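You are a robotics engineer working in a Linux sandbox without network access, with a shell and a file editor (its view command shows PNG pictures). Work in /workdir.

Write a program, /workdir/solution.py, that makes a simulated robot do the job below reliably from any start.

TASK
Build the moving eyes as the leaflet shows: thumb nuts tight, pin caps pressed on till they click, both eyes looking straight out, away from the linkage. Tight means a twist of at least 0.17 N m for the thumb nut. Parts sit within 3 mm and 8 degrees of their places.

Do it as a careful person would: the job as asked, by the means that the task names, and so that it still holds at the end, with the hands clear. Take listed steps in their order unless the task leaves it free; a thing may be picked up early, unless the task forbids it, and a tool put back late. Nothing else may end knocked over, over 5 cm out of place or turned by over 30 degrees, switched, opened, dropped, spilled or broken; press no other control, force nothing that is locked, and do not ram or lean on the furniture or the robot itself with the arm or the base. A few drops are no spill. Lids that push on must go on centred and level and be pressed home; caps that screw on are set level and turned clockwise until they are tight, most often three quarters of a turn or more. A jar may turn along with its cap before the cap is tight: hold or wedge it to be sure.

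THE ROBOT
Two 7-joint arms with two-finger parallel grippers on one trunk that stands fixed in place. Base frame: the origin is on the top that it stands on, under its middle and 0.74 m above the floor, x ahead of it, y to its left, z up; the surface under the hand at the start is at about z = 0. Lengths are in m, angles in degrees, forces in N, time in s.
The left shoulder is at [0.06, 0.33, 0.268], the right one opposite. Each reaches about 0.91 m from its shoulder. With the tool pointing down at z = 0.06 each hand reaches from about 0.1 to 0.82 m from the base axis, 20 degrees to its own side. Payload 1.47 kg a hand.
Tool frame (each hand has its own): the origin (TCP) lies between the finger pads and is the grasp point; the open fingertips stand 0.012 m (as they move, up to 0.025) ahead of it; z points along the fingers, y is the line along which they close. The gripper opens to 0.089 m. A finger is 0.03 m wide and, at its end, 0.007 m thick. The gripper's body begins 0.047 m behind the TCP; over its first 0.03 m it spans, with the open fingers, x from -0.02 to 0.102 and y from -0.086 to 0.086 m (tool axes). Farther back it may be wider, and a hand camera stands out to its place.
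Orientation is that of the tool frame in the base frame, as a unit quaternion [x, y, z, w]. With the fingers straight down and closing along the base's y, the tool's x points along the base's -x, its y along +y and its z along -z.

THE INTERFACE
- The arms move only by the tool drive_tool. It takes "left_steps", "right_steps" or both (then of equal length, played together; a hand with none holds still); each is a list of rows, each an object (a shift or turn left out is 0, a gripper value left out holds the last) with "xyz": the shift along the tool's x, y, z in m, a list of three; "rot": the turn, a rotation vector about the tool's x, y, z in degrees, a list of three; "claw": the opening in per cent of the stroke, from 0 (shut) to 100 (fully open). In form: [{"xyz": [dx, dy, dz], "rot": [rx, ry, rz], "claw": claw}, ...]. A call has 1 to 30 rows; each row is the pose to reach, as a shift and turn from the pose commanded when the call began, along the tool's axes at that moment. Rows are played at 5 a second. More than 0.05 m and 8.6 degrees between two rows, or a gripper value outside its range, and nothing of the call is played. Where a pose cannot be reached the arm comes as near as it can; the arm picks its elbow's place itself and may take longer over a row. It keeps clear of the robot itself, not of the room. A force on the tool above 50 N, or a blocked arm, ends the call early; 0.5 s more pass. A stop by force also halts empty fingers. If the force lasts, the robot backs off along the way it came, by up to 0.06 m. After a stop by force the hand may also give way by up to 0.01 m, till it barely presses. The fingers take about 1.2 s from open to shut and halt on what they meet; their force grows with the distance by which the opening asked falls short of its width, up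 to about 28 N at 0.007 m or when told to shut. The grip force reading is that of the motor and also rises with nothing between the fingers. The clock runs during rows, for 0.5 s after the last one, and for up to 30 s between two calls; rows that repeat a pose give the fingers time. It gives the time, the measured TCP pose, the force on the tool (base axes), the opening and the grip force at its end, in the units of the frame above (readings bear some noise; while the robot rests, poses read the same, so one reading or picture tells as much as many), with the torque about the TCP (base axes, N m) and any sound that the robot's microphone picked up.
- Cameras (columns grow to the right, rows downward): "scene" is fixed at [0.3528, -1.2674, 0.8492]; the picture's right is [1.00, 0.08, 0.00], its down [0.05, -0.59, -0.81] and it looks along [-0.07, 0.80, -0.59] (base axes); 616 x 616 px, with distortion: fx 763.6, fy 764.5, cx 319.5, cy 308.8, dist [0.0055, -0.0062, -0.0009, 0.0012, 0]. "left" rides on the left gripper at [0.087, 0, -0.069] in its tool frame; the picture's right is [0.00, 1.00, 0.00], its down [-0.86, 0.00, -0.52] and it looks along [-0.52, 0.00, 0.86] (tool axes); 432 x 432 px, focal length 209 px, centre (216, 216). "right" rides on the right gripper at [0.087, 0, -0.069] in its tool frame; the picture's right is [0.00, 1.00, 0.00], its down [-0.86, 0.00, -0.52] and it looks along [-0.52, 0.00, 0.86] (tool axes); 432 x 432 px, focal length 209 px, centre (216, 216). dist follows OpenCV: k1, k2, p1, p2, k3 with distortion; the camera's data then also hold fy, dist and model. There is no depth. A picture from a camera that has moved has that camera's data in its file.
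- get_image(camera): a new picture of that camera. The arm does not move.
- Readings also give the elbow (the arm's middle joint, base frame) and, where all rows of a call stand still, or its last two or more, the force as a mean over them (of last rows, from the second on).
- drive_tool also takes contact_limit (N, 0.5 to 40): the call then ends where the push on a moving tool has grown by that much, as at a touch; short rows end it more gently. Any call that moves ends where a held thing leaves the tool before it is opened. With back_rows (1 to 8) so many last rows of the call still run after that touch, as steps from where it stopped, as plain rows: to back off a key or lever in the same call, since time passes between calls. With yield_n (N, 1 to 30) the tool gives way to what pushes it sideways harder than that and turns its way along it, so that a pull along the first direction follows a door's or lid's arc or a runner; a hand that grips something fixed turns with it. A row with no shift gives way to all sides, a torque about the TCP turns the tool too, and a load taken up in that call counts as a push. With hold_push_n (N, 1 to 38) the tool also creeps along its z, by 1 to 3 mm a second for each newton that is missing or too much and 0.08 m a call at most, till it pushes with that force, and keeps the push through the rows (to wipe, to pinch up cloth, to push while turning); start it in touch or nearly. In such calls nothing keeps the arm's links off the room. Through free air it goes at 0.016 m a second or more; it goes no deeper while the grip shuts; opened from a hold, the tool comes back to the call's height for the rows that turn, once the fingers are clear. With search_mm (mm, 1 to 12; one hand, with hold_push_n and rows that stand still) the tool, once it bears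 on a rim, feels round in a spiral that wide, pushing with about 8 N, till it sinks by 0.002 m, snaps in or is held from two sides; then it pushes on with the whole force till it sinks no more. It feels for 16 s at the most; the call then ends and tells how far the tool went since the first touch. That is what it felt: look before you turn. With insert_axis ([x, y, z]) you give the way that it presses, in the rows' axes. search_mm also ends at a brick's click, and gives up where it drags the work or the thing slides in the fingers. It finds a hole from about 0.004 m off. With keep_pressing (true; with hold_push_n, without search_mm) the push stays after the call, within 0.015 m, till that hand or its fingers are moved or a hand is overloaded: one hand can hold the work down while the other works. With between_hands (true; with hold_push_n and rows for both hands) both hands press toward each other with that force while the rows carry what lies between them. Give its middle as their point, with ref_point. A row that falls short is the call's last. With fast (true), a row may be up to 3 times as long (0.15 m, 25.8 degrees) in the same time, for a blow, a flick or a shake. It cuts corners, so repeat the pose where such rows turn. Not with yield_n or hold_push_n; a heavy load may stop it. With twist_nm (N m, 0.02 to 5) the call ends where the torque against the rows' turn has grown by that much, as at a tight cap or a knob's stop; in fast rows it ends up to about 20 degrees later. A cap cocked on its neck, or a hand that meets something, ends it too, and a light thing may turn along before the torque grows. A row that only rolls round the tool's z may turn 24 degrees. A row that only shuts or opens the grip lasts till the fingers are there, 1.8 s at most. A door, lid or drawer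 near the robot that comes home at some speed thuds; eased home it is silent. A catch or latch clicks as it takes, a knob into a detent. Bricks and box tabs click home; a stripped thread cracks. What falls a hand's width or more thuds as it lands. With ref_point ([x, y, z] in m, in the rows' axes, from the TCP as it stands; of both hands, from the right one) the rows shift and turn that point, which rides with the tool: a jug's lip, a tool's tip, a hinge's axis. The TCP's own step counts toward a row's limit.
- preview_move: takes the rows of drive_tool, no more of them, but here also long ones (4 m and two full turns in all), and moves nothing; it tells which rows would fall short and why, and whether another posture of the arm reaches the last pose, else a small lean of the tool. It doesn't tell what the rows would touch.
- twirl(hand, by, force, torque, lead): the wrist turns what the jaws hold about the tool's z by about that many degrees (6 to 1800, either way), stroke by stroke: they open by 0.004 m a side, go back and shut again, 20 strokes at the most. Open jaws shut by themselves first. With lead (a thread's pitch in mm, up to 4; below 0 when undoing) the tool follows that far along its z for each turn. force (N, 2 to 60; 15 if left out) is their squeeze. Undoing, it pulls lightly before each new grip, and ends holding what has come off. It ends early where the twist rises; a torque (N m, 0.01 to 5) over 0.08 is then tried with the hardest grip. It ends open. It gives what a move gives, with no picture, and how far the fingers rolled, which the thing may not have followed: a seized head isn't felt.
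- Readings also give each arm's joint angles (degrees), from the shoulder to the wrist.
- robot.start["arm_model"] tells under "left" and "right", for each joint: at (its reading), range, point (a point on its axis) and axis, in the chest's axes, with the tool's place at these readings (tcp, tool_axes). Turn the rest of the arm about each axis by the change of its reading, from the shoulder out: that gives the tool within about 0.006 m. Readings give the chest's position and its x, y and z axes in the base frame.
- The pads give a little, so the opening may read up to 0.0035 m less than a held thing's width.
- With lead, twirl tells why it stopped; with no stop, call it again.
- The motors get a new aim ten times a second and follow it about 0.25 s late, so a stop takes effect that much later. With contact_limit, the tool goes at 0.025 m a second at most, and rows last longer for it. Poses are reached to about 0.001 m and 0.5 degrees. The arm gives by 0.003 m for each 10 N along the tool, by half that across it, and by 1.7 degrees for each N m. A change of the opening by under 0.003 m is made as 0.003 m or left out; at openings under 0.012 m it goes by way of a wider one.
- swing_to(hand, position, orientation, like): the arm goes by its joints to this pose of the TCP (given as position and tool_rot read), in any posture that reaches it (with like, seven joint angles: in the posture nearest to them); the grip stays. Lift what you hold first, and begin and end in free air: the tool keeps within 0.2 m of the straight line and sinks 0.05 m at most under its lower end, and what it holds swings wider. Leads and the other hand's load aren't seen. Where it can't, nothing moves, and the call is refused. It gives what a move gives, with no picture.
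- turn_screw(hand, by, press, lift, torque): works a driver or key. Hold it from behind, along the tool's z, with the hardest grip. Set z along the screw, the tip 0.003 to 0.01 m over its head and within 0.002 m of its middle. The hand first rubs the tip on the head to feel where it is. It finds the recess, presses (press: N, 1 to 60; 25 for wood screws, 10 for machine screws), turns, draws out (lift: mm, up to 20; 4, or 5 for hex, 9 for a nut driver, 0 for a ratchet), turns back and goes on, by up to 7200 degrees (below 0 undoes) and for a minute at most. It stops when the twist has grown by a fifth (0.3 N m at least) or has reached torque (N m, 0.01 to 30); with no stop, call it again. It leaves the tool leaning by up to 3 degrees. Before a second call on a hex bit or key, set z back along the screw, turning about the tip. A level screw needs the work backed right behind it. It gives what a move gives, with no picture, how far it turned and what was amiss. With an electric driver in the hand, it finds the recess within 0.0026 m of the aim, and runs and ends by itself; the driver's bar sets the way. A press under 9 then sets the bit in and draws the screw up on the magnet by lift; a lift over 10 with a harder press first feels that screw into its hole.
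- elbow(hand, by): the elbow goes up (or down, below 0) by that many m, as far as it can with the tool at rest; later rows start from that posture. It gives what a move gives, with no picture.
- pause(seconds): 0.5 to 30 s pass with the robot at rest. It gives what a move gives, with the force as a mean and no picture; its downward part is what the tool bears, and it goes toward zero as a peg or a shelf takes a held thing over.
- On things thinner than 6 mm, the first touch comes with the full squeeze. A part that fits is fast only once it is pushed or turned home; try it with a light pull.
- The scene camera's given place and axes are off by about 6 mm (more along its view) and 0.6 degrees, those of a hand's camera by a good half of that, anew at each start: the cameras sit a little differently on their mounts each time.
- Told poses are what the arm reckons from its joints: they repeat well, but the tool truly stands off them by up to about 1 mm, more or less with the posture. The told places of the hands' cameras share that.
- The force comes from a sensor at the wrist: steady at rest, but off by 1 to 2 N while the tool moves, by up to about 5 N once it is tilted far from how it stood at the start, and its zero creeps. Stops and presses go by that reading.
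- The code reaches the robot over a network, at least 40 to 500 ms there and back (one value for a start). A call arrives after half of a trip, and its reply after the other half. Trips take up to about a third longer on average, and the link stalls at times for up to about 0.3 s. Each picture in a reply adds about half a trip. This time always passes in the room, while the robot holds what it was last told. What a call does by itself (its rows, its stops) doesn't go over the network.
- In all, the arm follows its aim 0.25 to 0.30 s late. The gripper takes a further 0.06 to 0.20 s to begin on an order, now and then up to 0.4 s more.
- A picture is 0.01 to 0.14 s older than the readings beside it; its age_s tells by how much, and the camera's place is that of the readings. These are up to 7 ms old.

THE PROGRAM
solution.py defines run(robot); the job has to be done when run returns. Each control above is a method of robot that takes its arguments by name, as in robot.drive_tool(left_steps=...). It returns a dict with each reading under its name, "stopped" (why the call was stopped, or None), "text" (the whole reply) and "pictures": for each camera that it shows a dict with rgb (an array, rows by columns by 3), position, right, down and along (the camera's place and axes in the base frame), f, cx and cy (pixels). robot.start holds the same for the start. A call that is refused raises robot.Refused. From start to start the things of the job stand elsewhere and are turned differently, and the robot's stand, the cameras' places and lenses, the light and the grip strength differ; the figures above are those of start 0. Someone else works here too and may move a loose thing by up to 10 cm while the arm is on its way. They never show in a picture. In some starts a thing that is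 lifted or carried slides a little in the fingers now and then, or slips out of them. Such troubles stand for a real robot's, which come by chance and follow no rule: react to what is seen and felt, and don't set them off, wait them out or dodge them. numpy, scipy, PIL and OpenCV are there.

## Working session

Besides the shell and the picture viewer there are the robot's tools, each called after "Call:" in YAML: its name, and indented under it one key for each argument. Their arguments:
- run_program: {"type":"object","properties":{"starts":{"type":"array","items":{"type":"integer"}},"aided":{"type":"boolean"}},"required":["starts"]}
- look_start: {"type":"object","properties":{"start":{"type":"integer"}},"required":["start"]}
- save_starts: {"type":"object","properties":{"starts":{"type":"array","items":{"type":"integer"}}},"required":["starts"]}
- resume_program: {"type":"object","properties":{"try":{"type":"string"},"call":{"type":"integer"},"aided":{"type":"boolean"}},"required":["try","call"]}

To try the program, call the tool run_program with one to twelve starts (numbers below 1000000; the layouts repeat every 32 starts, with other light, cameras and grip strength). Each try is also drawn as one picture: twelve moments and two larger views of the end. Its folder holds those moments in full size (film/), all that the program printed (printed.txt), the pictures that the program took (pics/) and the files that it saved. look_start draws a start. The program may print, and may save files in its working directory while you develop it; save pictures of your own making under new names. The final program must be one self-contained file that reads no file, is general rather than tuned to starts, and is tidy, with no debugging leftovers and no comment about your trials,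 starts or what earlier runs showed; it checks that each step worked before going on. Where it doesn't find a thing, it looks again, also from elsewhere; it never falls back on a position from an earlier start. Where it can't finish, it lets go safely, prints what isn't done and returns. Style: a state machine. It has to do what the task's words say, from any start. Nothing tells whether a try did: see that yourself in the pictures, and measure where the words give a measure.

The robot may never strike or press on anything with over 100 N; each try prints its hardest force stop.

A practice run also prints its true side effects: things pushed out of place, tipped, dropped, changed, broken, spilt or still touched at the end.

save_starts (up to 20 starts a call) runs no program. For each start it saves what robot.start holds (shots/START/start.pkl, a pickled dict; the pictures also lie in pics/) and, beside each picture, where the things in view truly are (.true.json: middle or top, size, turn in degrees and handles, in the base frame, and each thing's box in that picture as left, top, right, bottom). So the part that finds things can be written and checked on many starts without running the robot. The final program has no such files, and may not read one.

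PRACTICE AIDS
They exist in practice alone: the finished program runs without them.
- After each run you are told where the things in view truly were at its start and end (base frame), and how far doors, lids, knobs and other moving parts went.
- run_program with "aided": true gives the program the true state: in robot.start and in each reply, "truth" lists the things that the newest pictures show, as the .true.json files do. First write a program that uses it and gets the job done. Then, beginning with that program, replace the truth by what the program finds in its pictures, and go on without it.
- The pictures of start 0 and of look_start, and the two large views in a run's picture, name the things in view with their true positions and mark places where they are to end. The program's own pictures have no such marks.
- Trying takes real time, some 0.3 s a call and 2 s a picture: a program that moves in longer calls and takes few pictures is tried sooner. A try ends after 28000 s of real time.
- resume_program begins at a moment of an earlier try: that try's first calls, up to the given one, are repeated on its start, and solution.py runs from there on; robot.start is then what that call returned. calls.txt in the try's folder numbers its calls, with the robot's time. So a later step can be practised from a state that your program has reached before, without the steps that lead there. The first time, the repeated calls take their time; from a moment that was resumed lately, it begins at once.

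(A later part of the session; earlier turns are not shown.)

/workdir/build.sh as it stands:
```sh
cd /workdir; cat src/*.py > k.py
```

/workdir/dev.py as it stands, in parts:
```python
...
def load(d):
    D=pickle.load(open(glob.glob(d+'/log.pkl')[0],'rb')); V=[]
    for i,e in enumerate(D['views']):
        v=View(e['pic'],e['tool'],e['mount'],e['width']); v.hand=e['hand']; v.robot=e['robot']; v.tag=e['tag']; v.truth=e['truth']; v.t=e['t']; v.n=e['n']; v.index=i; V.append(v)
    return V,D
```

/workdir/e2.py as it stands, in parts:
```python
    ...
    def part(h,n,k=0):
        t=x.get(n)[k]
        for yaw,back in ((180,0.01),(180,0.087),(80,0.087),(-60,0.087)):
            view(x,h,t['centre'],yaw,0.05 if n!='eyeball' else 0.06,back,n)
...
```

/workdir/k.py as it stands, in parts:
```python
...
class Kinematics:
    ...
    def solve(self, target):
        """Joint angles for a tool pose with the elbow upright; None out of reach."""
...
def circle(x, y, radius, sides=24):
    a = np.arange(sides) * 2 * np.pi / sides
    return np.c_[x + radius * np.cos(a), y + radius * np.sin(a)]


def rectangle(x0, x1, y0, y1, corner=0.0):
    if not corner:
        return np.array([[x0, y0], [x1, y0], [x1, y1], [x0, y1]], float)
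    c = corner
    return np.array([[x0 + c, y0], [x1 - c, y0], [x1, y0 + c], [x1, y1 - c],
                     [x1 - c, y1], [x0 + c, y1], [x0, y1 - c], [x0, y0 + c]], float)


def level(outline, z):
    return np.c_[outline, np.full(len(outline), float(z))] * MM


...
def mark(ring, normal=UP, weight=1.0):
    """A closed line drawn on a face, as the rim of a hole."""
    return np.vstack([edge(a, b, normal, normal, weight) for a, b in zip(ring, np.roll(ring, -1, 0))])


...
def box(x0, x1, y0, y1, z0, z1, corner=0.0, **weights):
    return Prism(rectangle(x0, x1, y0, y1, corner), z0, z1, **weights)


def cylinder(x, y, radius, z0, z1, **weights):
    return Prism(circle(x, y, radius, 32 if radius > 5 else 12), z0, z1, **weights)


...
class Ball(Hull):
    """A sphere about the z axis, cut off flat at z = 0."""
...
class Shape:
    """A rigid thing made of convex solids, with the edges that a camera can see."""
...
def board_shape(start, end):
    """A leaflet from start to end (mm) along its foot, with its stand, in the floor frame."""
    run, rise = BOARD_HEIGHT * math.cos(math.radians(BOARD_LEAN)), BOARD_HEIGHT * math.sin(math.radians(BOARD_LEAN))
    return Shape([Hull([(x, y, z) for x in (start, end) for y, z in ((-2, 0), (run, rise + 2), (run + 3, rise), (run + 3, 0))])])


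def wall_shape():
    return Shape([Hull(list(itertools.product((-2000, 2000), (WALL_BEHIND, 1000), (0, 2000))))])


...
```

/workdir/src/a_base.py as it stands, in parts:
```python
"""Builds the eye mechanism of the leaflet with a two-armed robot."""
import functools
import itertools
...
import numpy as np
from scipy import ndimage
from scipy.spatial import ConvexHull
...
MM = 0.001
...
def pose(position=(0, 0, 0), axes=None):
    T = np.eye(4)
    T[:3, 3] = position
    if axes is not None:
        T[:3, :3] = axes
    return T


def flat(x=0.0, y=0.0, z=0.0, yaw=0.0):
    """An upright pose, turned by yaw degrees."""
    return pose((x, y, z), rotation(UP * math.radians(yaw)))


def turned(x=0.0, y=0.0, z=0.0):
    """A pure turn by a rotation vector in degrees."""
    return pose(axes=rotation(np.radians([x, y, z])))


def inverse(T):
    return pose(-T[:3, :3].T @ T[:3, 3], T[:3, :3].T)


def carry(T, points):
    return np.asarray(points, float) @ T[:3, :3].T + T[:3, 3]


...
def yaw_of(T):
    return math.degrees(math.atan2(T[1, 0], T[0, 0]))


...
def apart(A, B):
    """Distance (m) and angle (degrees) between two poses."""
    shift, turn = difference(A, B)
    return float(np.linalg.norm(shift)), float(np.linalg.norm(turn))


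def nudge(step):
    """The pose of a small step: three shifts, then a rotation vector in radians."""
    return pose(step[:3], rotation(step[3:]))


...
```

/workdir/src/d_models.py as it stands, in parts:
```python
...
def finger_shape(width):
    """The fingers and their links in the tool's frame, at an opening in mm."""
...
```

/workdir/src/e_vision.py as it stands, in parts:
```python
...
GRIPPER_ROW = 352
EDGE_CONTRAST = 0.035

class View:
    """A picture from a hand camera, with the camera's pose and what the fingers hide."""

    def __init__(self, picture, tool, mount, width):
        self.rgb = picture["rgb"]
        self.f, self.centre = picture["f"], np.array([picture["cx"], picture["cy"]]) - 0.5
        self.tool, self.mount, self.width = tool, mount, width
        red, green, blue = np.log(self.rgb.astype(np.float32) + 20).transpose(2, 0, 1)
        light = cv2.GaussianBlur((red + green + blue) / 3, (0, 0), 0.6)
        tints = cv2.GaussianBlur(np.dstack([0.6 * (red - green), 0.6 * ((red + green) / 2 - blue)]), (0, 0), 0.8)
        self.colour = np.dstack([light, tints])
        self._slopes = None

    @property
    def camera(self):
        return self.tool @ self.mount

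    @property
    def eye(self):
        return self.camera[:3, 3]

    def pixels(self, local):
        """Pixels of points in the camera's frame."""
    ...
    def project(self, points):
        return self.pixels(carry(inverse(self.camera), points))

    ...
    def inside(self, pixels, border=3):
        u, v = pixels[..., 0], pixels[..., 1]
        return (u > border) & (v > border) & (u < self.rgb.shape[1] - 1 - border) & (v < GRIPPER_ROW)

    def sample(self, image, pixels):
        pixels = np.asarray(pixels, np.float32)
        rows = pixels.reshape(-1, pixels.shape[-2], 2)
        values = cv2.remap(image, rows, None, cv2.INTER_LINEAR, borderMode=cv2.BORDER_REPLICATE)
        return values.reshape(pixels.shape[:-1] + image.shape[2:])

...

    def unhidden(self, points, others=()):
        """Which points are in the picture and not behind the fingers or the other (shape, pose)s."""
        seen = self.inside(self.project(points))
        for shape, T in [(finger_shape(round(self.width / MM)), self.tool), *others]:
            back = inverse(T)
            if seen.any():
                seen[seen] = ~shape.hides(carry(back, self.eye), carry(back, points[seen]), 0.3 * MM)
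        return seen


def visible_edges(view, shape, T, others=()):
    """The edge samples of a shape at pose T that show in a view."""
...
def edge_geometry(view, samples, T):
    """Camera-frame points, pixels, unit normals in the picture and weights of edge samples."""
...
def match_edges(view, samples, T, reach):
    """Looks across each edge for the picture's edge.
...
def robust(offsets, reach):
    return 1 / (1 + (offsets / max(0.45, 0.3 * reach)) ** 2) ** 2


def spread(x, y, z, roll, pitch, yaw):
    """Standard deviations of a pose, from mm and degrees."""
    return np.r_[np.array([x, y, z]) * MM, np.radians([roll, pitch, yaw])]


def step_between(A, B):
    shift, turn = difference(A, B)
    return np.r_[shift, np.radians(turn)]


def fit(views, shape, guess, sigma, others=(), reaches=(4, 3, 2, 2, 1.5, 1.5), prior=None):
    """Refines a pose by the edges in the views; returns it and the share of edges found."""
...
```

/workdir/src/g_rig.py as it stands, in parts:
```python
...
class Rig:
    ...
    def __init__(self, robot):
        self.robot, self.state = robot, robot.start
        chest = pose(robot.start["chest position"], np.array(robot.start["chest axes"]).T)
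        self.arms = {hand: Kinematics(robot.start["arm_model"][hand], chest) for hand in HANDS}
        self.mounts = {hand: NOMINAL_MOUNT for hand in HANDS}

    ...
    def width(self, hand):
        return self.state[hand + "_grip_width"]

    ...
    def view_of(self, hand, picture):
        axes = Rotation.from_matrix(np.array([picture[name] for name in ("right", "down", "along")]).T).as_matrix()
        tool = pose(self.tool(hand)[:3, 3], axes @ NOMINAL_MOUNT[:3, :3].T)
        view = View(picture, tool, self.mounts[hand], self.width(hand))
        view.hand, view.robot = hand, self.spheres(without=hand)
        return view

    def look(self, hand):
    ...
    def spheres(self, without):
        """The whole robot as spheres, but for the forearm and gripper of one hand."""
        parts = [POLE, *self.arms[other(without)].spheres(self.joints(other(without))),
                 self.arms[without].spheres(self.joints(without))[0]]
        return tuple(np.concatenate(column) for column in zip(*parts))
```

View /workdir/tmp/a.png

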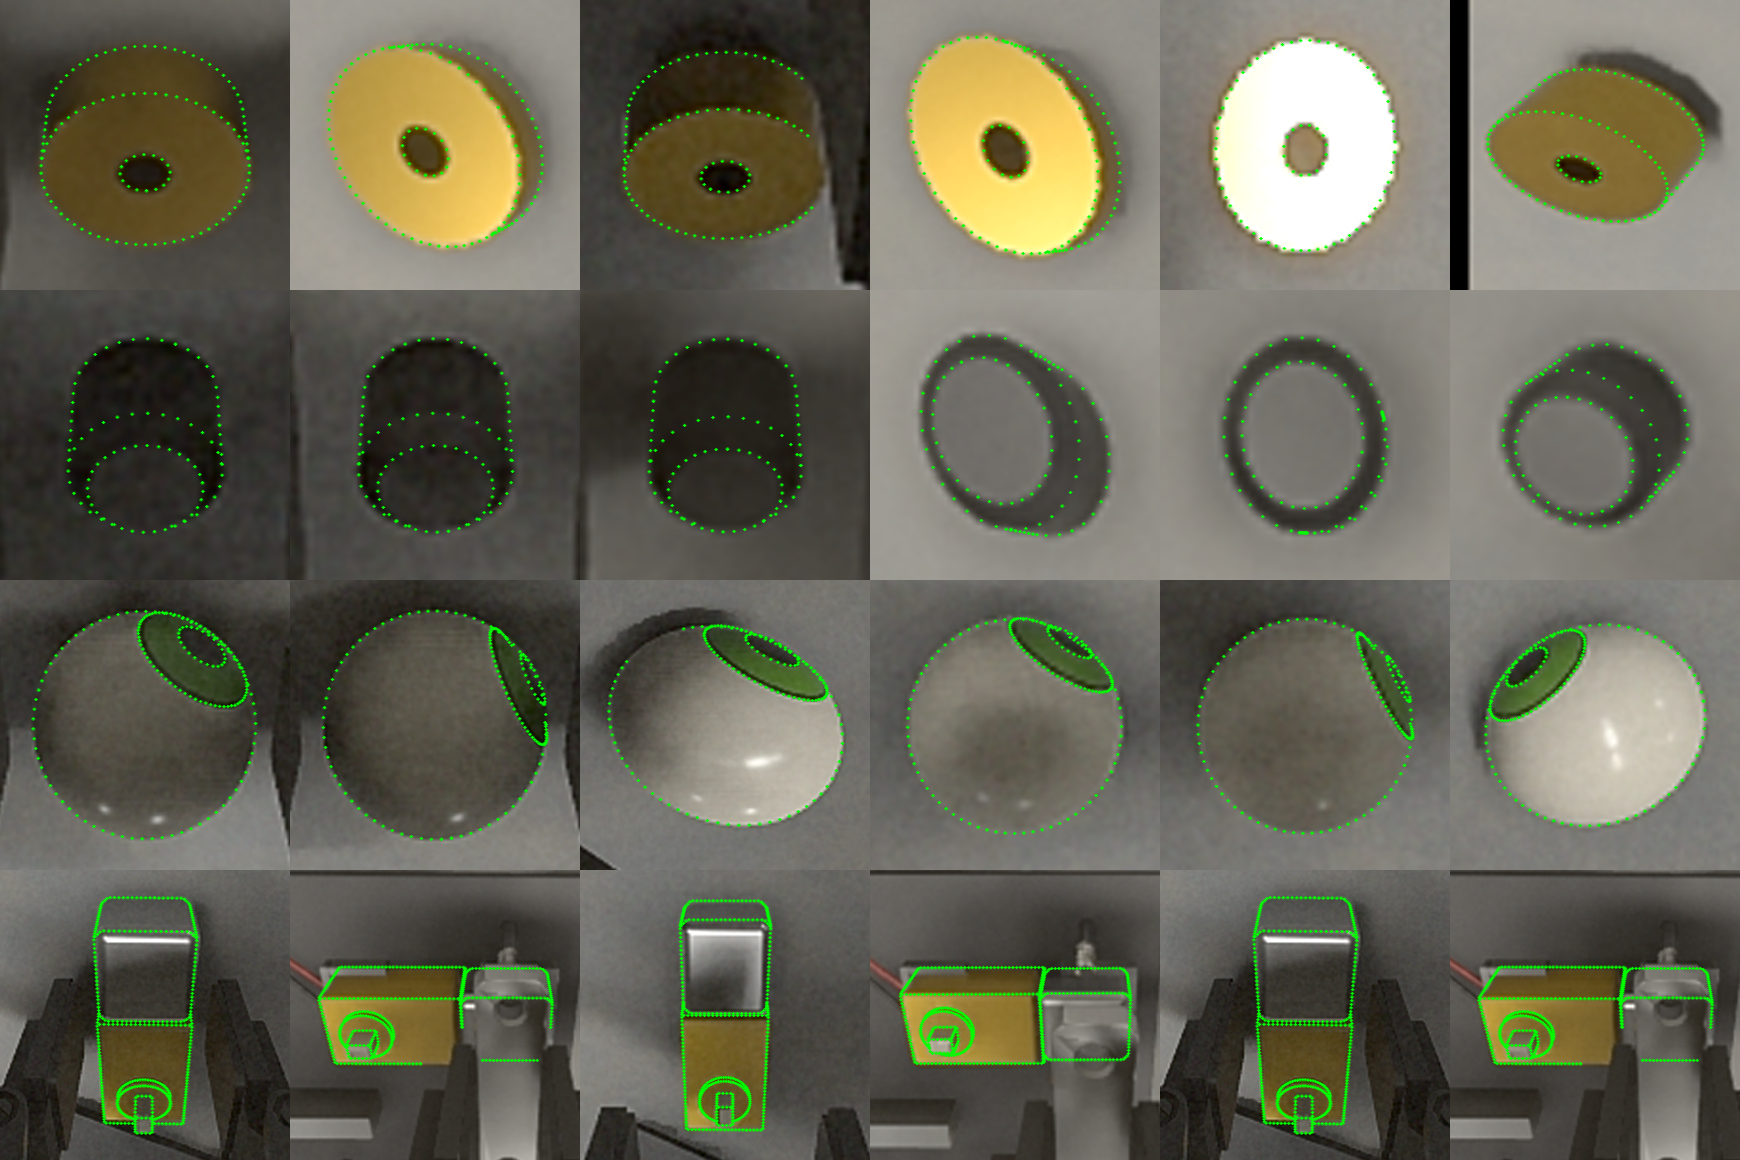

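```bash
cd /workdir && python3 - <<'E'
s=open('src/d_models.py').read()
head='''

# ---------------------------------------------------------------- the hand

'''
s=head+s.lstrip('\n')
s+='''

# ---------------------------------------------------------------- the kit (sizes in mm)

PLATE_TOP = 9
PIVOTS = ((-72.5, -56.5), (7.5, -56.5))
STUDS = ((85.5, 8.5), (85.5, 68.5))
CRADLE = (61.5, 38.5)
SHAFT_X, CRANK_THROW, LEVER_HALF = -24, 13, 22.5


def plate_shape():
    top, walls = PLATE_TOP, ((20, 23, 21, 56), (20, 43, 21, 24), (20, 43, 53, 56),
                             (100, 103, 21, 56), (76.5, 103, 21, 24), (76.5, 103, 53, 56))
    return Shape([box(-112.5, 112.5, -86.5, 86.5, 4, top, side=0.3, foot=0.2), box(-95.3, 30.4, -18.45, -6.6, top, 27),
                  box(-104.6, -32.9, 43.8, 79.4, top, 27, top=0.5, side=0.3, foot=0.3),
                  *(box(*wall, top, 16.3, top=0.6, side=0.3, foot=0.3) for wall in walls),
                  *(cylinder(*pivot, 3, top, 43.5, top=0.5, foot=0.3) for pivot in PIVOTS),
                  *(cylinder(*stud, 3, top, 46.5, top=0.5, foot=0.3) for stud in STUDS)])


def pin(x, z0, z1):
    return cylinder(x, 0, 2.45, z0, z1 - 0.7, foot=0.4)


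def hole(x, radius, z):
    return mark(level(circle(x, 0, radius, 16), z))


def bar(spacing, width, radius, *extras):
    """A flat bar with a hole at each end."""
    half = (spacing + width) / 2
    return Shape([box(-half, half, -width / 2, width / 2, 0, 8, corner=2), *extras],
                 [hole(side * spacing / 2, radius, 8) for side in (1, -1)])


def eye_ring(x, radius):
    return mark(np.insert(circle(0, 14.3, radius), 0, x, axis=1) * MM, np.array([1.0, 0, 0]), 1.5)


@dataclasses.dataclass(eq=False)
class Kind:
    """A kind of part, upright in a frame at the middle of its foot."""
    name: str
    count: int
    shape: Shape
    hue: float              # of its paint in degrees; None for white, grey or black
    width: float            # between the fingers
    tips: float             # height of the fingertips over its foot
    entry: float            # how far it goes down over its pins or into its seat
    like: tuple = (0,)      # turns after which it is the same
    round: bool = False     # it can be gripped from any side
    hold: float = 0.0       # where along x it is gripped

    @property
    def height(self):
        return self.shape.corners[:, 2].max()

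    @property
    def radius(self):
        return np.linalg.norm(self.shape.corners[:, :2], axis=1).max()


ANY_TURN = tuple(range(0, 360, 15))
PLATE = plate_shape()
MOTOR = Kind("gear motor", 1, Shape([
    box(-38, 8, -13.8, 13.8, 0, 22), box(8, 38, -13.3, 13.3, 0, 21, corner=2, top=0.5, side=0.5),
    cylinder(SHAFT_X, 0, 8.7, 22, 24, top=0.3, side=0, foot=0.1),
    box(SHAFT_X - 3.8, SHAFT_X + 3.8, -2.7, 2.7, 24, 32.5, foot=0.3)]), 65, 28, 9.5, 8, hold=-4)
STRAP = Kind("motor strap", 1, bar(60, 18, 3.7), None, 18, 1.8, 16, like=(0, 180))
NUT = Kind("thumb nut", 2, Shape([cylinder(0, 0, 12.45, 4.8, 13.2), cylinder(0, 0, 6, 0, 4.8, top=0, side=0, foot=0)],
                                 [hole(0, 3, 13.2)]), 65, 24.8, 4.5, 10, like=ANY_TURN, round=True)
SPACER = Kind("spacer", 2, Shape([cylinder(0, 0, 9, 0, 18)], [hole(0, 3.9, 18)]), None, 18, 5, 35, like=ANY_TURN, round=True)
LEVER = Kind("eye lever", 2, Shape([box(-31.5, 31.5, -9, 9, 0, 10, corner=2.5), box(-29.5, -15.5, -7, 7, 10, 19),
                                    pin(LEVER_HALF, 10, 26)]), 245, 18, 1.8, 17, hold=-8)
CRANK = Kind("crank wheel", 1, Shape([cylinder(0, 0, 19, 0, 11.8), pin(CRANK_THROW, 11.8, 28)]), 38, 38, 1.8, 9, round=True)
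TIE = Kind("tie bar", 1, bar(80, 16, 3.2, pin(0, 8, 24)), 12, 16, 1.8, 16, like=(0, 180))
LINK = Kind("link", 1, bar(79.2, 14, 3.1), 160, 14, 1.8, 16, like=(0, 180))
CAP = Kind("pin cap", 4, Shape([cylinder(0, 0, 6.95, 0, 11, top=0.5), cylinder(0, 0, 5.1, 11, 13, side=0, foot=0)]),
           None, 14, 6, 8, like=ANY_TURN, round=True)
EYE = Kind("eyeball", 2, Shape([Ball(14.3, 20)], [eye_ring(17.1, 10.9), eye_ring(19.8, 4.65)]), None, 40, 6, 9, round=True)
KINDS = (MOTOR, STRAP, NUT, SPACER, LEVER, CRANK, TIE, LINK, CAP, EYE)
'''
open('src/d_models.py','w').write(s)
s=open('src/a_base.py').read().replace('import functools','import dataclasses\nimport functools'); open('src/a_base.py','w').write(s)
s=open('src/e_vision.py').read()
old=s[s.index('    @property\n    def slopes'):s.index('    def unhidden')]
new='''    @functools.cached_property
    def slopes(self):
        """Per pixel, the colour gradient's square: along columns less along rows, mixed term, and sum."""
        dx = cv2.Sobel(self.colour, cv2.CV_32F, 1, 0, scale=1 / 8)
        dy = cv2.Sobel(self.colour, cv2.CV_32F, 0, 1, scale=1 / 8)
        return np.dstack([(dx * dx - dy * dy).sum(2), 2 * (dx * dy).sum(2), (dx * dx + dy * dy).sum(2)])

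    @functools.cached_property
    def grain(self):
        """Per pixel, the edge's direction as cosine and sine of twice its angle, scaled by its clearness."""
        slopes = cv2.GaussianBlur(self.slopes, (0, 0), 0.8)
        return slopes[..., :2] / (slopes[..., 2:] + EDGE_CONTRAST ** 2)

    def cover(self, shape, T, grow=0):
        """A mask of the pixels that a shape covers, grown by so many pixels."""
        mask = np.zeros(self.rgb.shape[:2], np.uint8)
        for solid in shape.solids:
            local = carry(inverse(self.camera) @ T, solid.corners)
            if local[:, 2].min() < 0.01:
                front, back = local[local[:, 2] > 0.01], local[local[:, 2] <= 0.01]
                cuts = [a + (b - a) * (a[2] - 0.01) / (a[2] - b[2]) for a in front for b in back]
                local = np.vstack([front, *cuts])
            if len(local):
                cv2.fillConvexPoly(mask, cv2.convexHull(np.round(self.pixels(local) * 4).astype(np.int32)), 1, shift=2)
        return grown(mask, grow)

    @functools.cached_property
    def blocked(self):
        """A mask of the pixels that the robot itself may cover."""
        rows, columns = np.mgrid[:self.rgb.shape[0]:2, :self.rgb.shape[1]:2]
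        rays = self.rays(np.dstack([columns, rows]))
        rays /= np.linalg.norm(rays, axis=2, keepdims=True)
        offsets = self.robot[0] - self.eye
        along = rays @ offsets.T
        hit = ((along > 0) & ((offsets ** 2).sum(1) - along ** 2 < (self.robot[1] + 4 * MM) ** 2)).any(2)
        mask = cv2.resize((hit | (rows >= GRIPPER_ROW)).astype(np.uint8), self.rgb.shape[1::-1], interpolation=cv2.INTER_NEAREST)
        return (mask > 0) | self.cover(finger_shape(round(self.width / MM)), self.tool, 3)

'''
s=s.replace(old,new).replace("        self._slopes = None\n","")
s=s.replace("    def __init__(self, picture, tool, mount, width):\n","    def __init__(self, picture, hand, tool, mount, width, robot):\n")
s=s.replace("self.tool, self.mount, self.width = tool, mount, width","self.hand, self.tool, self.mount, self.width, self.robot = hand, tool, mount, width, robot")
s=s.replace('''class View:
''','''def grown(mask, pixels):
    disc = cv2.getStructuringElement(cv2.MORPH_ELLIPSE, (2 * pixels + 1,) * 2)
    return cv2.dilate(mask.astype(np.uint8), disc) > 0


class View:
''')
s+='''

def sweep(views, shape, T, span, step, turns=(0,), others=()):
    """Tries a pose at level shifts within a span and at some turns; returns the best and its score."""
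    ticks = np.arange(-round(span / step), round(span / step) + 1) * step
    shifts = np.array([(x, y, 0) for x in ticks for y in ticks])
    best = T, -1.0
    for turn in turns:
        posed = flat(*T[:3, 3], turn) @ pose(axes=T[:3, :3])
        scores, total = np.zeros(len(shifts)), 3.0
        for view in views:
            samples = visible_edges(view, shape, posed, others)
            samples = samples[::1 + len(samples) // 400]
            if len(samples):
                local, _, (nx, ny), weights = (part.T if k == 2 else part for k, part in enumerate(edge_geometry(view, samples, posed)))
                grain = view.sample(view.grain, view.pixels(local + (shifts @ view.camera[:3, :3])[:, None]))
                scores += grain[..., 0] @ (weights * (nx * nx - ny * ny)) + grain[..., 1] @ (weights * 2 * nx * ny)
                total += weights.sum()
        if scores.max() / total > best[1]:
            best = pose(shifts[scores.argmax()]) @ posed, scores.max() / total
    return best
'''
open('src/e_vision.py','w').write(s)
s=open('src/g_rig.py').read()
s=s.replace('''        view = View(picture, tool, self.mounts[hand], self.width(hand))
        view.hand, view.robot = hand, self.spheres(without=hand)
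        return view
''','''        return View(picture, hand, tool, self.mounts[hand], self.width(hand), self.spheres(without=hand))
''')
open('src/g_rig.py','w').write(s)
s=open('dev.py').read()
s=s.replace("v=View(e['pic'],e['tool'],e['mount'],e['width']); v.hand=e['hand']; v.robot=e['robot'];","v=View(e['pic'],e['hand'],e['tool'],e['mount'],e['width'],e['robot']);")
open('dev.py','w').write(s)
E
cat > src/i_find.py <<'E'


# ---------------------------------------------------------------- finding the plate

ON_TABLE = spread(4, 4, 0.01, 0.01, 0.01, 5)


def table_grid(step, x0=-0.1, x1=0.9, y0=-0.7, y1=0.7, z=0.0):
    """Points over the table as an array of rows (y), columns (x) and coordinates."""
    x, y = np.meshgrid(np.arange(x0, x1, step), np.arange(y0, y1, step))
    return np.dstack([x, y, np.full_like(x, z)])


def visible_share(view, T, room=()):
    """How much of the plate at pose T lies in a view's open part."""
    points = carry(T, table_grid(0.02, -0.11, 0.115, -0.08, 0.085, PLATE_TOP * MM).reshape(-1, 3))
    seen = view.unhidden(points, room) & (view.sample(view.blocked.astype(np.uint8), view.project(points)) == 0)
    return seen.mean()


def plate_guesses(view, room):
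    """The poses at which the outline of the plate's top best matches a view."""
    step = 4 * MM
    grid = table_grid(step, z=PLATE_TOP * MM)
    pixels = view.project(grid)
    hidden = np.any([view.blocked] + [view.cover(*thing) for thing in room], axis=0)
    usable = view.inside(pixels) & (view.sample(hidden.astype(np.uint8), pixels) == 0)
    usable &= np.linalg.norm(grid - view.eye, axis=2) < 0.65
    colour = view.sample(cv2.GaussianBlur(view.colour, (0, 0), 0.8), pixels)
    dx, dy = (cv2.Sobel(colour, cv2.CV_32F, k, 1 - k, scale=1 / 8) for k in (1, 0))
    scale = ~grown(~usable, 1) / ((dx * dx + dy * dy).sum(2) + EDGE_CONTRAST ** 2)
    fields = [cv2.GaussianBlur((part.sum(2) * scale).astype(np.float32), (0, 0), 0.8) for part in (dx * dx - dy * dy, 2 * dx * dy)]
    outline = mark(level(rectangle(-112.5, 112.5, -86.5, 86.5), 0))
    guesses = []
    for yaw in range(0, 180, 3):
        cells = np.round(carry(flat(yaw=yaw), outline[:, :3]) / step).astype(int) + 37
        angles = 2 * (np.arctan2(outline[:, 4], outline[:, 3]) + math.radians(yaw + 90))
        scores = 0
        for field, values in zip(fields, (np.cos(angles), np.sin(angles))):
            kernel = np.zeros((75, 75), np.float32)
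            np.add.at(kernel, (cells[:, 1], cells[:, 0]), values)
            scores = scores + cv2.filter2D(field, -1, kernel, borderType=cv2.BORDER_CONSTANT)
        peak = np.unravel_index(scores.argmax(), scores.shape)
        guesses.append((scores[peak], flat(*grid[peak][:2], 0, yaw)))
    chosen = []
    for _, T in sorted(guesses, key=lambda guess: -guess[0]):
        if len(chosen) < 3 and all(apart(T, U)[0] > 0.02 or apart(T, U)[1] > 12 for U in chosen):
            chosen.append(T)
    return chosen


def find_plate(view, room, shape=PLATE):
    """The plate's pose from one view, or None."""
    best, score = None, 0.55
    for guess, turn in itertools.product(plate_guesses(view, room), (0, 180)):
        if visible_share(view, guess, room) > 0.55:
            T, _ = sweep([view], shape, guess @ turned(z=turn), 6 * MM, 2 * MM, (-2, 0, 2), room)
            T, support = fit([view], shape, T, spread(4, 4, 3, 0.3, 0.3, 3), room)
            if support > score:
                best, score = flat(*T[:2, 3], 0, yaw_of(T)), support
    return best


def calibrate(views, plate, room):
    """The camera's mount and the plate's pose that fit views from several sides; with the least support."""
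    sigma = np.r_[spread(20, 20, 0.01, 0.01, 0.01, 5), spread(6, 6, 6, 0.7, 0.7, 0.7)]
    seen = []
    for view in views:
        T, _ = sweep([view], PLATE, plate, 15 * MM, 1.5 * MM, (-2, 0, 2), room)
        seen.append(fit([view], PLATE, T, spread(5, 5, 5, 0.5, 0.5, 3), room, (5, 4, 3, 3, 2, 2, 1.5))[0])

    def misfit(step):
        moved = [view.camera @ nudge(step[6:]) @ inverse(view.camera) @ T for view, T in zip(views, seen)]
        errors = [step_between(plate @ nudge(step[:6]), T) / spread(0.4, 0.4, 0.6, 0.3, 0.3, 0.15) for T in moved]
        return np.concatenate(errors + [step / sigma])

    step = least_squares(misfit, np.zeros(12), x_scale=sigma, loss="soft_l1").x
    plate, mount = plate @ nudge(step[:6]), views[0].mount @ nudge(step[6:])
    for reach in (3, 2, 2, 1.5, 1.5, 1.5):
        normal, pull, supports = np.diag(1 / sigma ** 2), np.zeros(12), []
        for view in views:
            view.mount = mount
            offsets, by_plate, by_camera, weights, clear = match_edges(view, visible_edges(view, PLATE, plate, room), plate, reach)
            J, w = np.c_[by_plate, by_camera], weights * clear * robust(offsets, reach)
            normal, pull = normal + (J.T * w) @ J, pull + (J.T * w) @ offsets
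            supports.append((weights * clear * np.exp(-(offsets / 1.2) ** 2)).sum() / weights.sum())
        step = np.linalg.solve(normal, pull)
        plate, mount = plate @ nudge(step[:6]), mount @ nudge(step[6:])
    return mount, flat(*plate[:2, 3], 0, yaw_of(plate)), min(supports)
E
sed -i 's/^from scipy import ndimage/from scipy import ndimage\nfrom scipy.optimize import least_squares/' src/a_base.py; sh build.sh
cat > d1.py <<'E'
from dev import *
import sys
runs=sorted(glob.glob('runs/014_*'))+['runs/012_start0','runs/012_start15']
for d in runs:
    V,D=load(d); F=D['extra']['floor']; room=[(board_shape(-2000,2000),F),(wall_shape(),F)]
    t=[t for v in V for t in v.truth if 'plate' in t['name']][0]; P=flat(*t['centre'][:2],0,t['yaw']); out=[]
    for v in V:
        if v.tag!='survey' and v.index%3!=2: continue
        t0=time.time(); T=find_plate(v,room); sh=visible_share(v,P,room)
        out.append(f"{sh:.2f}:"+('-' if T is None else f"{apart(T,P)[0]*1000:.0f}/{apart(T,P)[1]:.0f}"))
    print(d,' '.join(out),round(time.time()-t0,2))
E
python3 d1.py
```

```text
runs/014_start1 0.73:2/0 1.00:5/0 0.35:- 0.68:8/0 1.00:5/0 0.21:- 0.98:4/0 0.5
runs/014_start13 1.00:7/0 0.85:3/0 0.07:- 0.00:- 1.00:7/0 0.00:- 0.06:- 1.00:1/0 0.00:- 0.53:- 0.38
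runs/014_start14 0.99:3/0 1.00:2/0 0.29:- 0.80:4/1 1.00:1/1 0.35:- 1.00:0/0 0.55
runs/014_start16 0.67:2/0 0.97:3/0 0.00:- 1.00:3/0 0.69:2/0 0.60:- 0.98:4/0 0.56
runs/014_start23 0.51:- 1.00:10/0 0.02:- 1.00:8/0 0.87:9/0 0.44:- 0.96:10/0 0.55
runs/014_start26 0.69:6/0 0.73:8/0 0.02:- 0.00:- 1.00:2/0 0.96:6/0 0.00:- 1.00:6/0 0.55
runs/014_start4 0.98:4/0 0.99:5/0 1.00:2/0 0.08:- 1.00:2/0 0.67:2/0 0.15:- 0.00:- 0.00:- 0.00:- 0.23:- 0.00:- 0.52
runs/014_start5 0.97:5/0 1.00:4/0 0.35:- 0.68:1/0 1.00:2/0 0.25:- 0.98:5/0 0.54
runs/014_start6 0.92:8/0 1.00:3/1 0.07:- 0.99:2/1 0.92:2/1 0.38:- 0.98:1/0 0.55
runs/014_start9 0.94:3/0 0.57:2/0 0.35:- 0.69:4/0 1.00:4/0 0.24:- 0.99:3/0 0.54
runs/012_start0 1.00:4/1 0.89:4/0 0.27:- 0.79:4/0 1.00:2/0 0.39:- 1.00:5/0 0.00:- 0.56
runs/012_start15 0.94:8/1 0.67:5/0 1.00:5/0 0.28:- 0.06:- 0.85:5/0 0.00:- 0.00:- 0.00:- 0.56
```

```bash
cd /workdir && ls && wc -l src/* && cat build.sh mk.sh rec.py
```

```text
__pycache__
build.sh
d1.py
dev.py
e1.py
e2.py
e3.py
e4.py
e5.py
e6.py
e7.py
fake.py
k.py
lib0.py
m1.py
m2.py
m3.py
m4.py
m5.py
mk.sh
pics
pm.py
quiet.txt
rec.py
runs
shots
show.py
solution.py
src
start0
tile.py
tmp
truth.py
xlib.py
   96 src/a_base.py
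   87 src/b_arm.py
  136 src/c_shapes.py
  115 src/d_models.py
  206 src/e_vision.py
   62 src/f_room.py
  106 src/g_rig.py
  200 src/h_motion.py
   89 src/i_find.py
 1097 total
cd /workdir; cat src/*.py > k.py
cd /workdir; cat src/*.py > k.py; cat k.py rec.py "$@" > solution.py; python3 -m py_compile solution.py

# ---- development recorder
import pickle as _pickle
LOG=[]; TAG=['']
_view_of=Rig.view_of
def _rec_view(self,hand,picture):
    v=_view_of(self,hand,picture)
    LOG.append(dict(tag=TAG[0],hand=hand,pic=dict(picture),tool=v.tool,mount=v.mount,width=v.width,robot=v.robot,t=self.state['t'],truth=getattr(self.robot,'truth',None),n=getattr(self.robot,'n',0)))
    v.index=len(LOG)-1
    return v
Rig.view_of=_rec_view
class Proxy:
    def __init__(s,r):
        s._r=r; s.start=r.start; s.Refused=r.Refused; s.truth=r.start.get('truth'); s.n=0; s.calls=[]
    def __getattr__(s,name):
        f=getattr(s._r,name)
        def g(**k):
            o=f(**k); s.n+=1
            if o.get('truth'): s.truth=o['truth']
            s.calls.append((s.n,name,k,{a:b for a,b in o.items() if a!='pictures'}))
            return o
        return g
def recorded(fn):
    def run(robot):
        p=Proxy(robot)
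        try: fn(p)
        finally: _pickle.dump(dict(views=LOG,calls=p.calls,start={k:v for k,v in robot.start.items() if k!='pictures'},extra=EXTRA),open('log.pkl','wb'))
    return run
EXTRA={}
np.set_printoptions(precision=4,suppress=True,linewidth=200)
```

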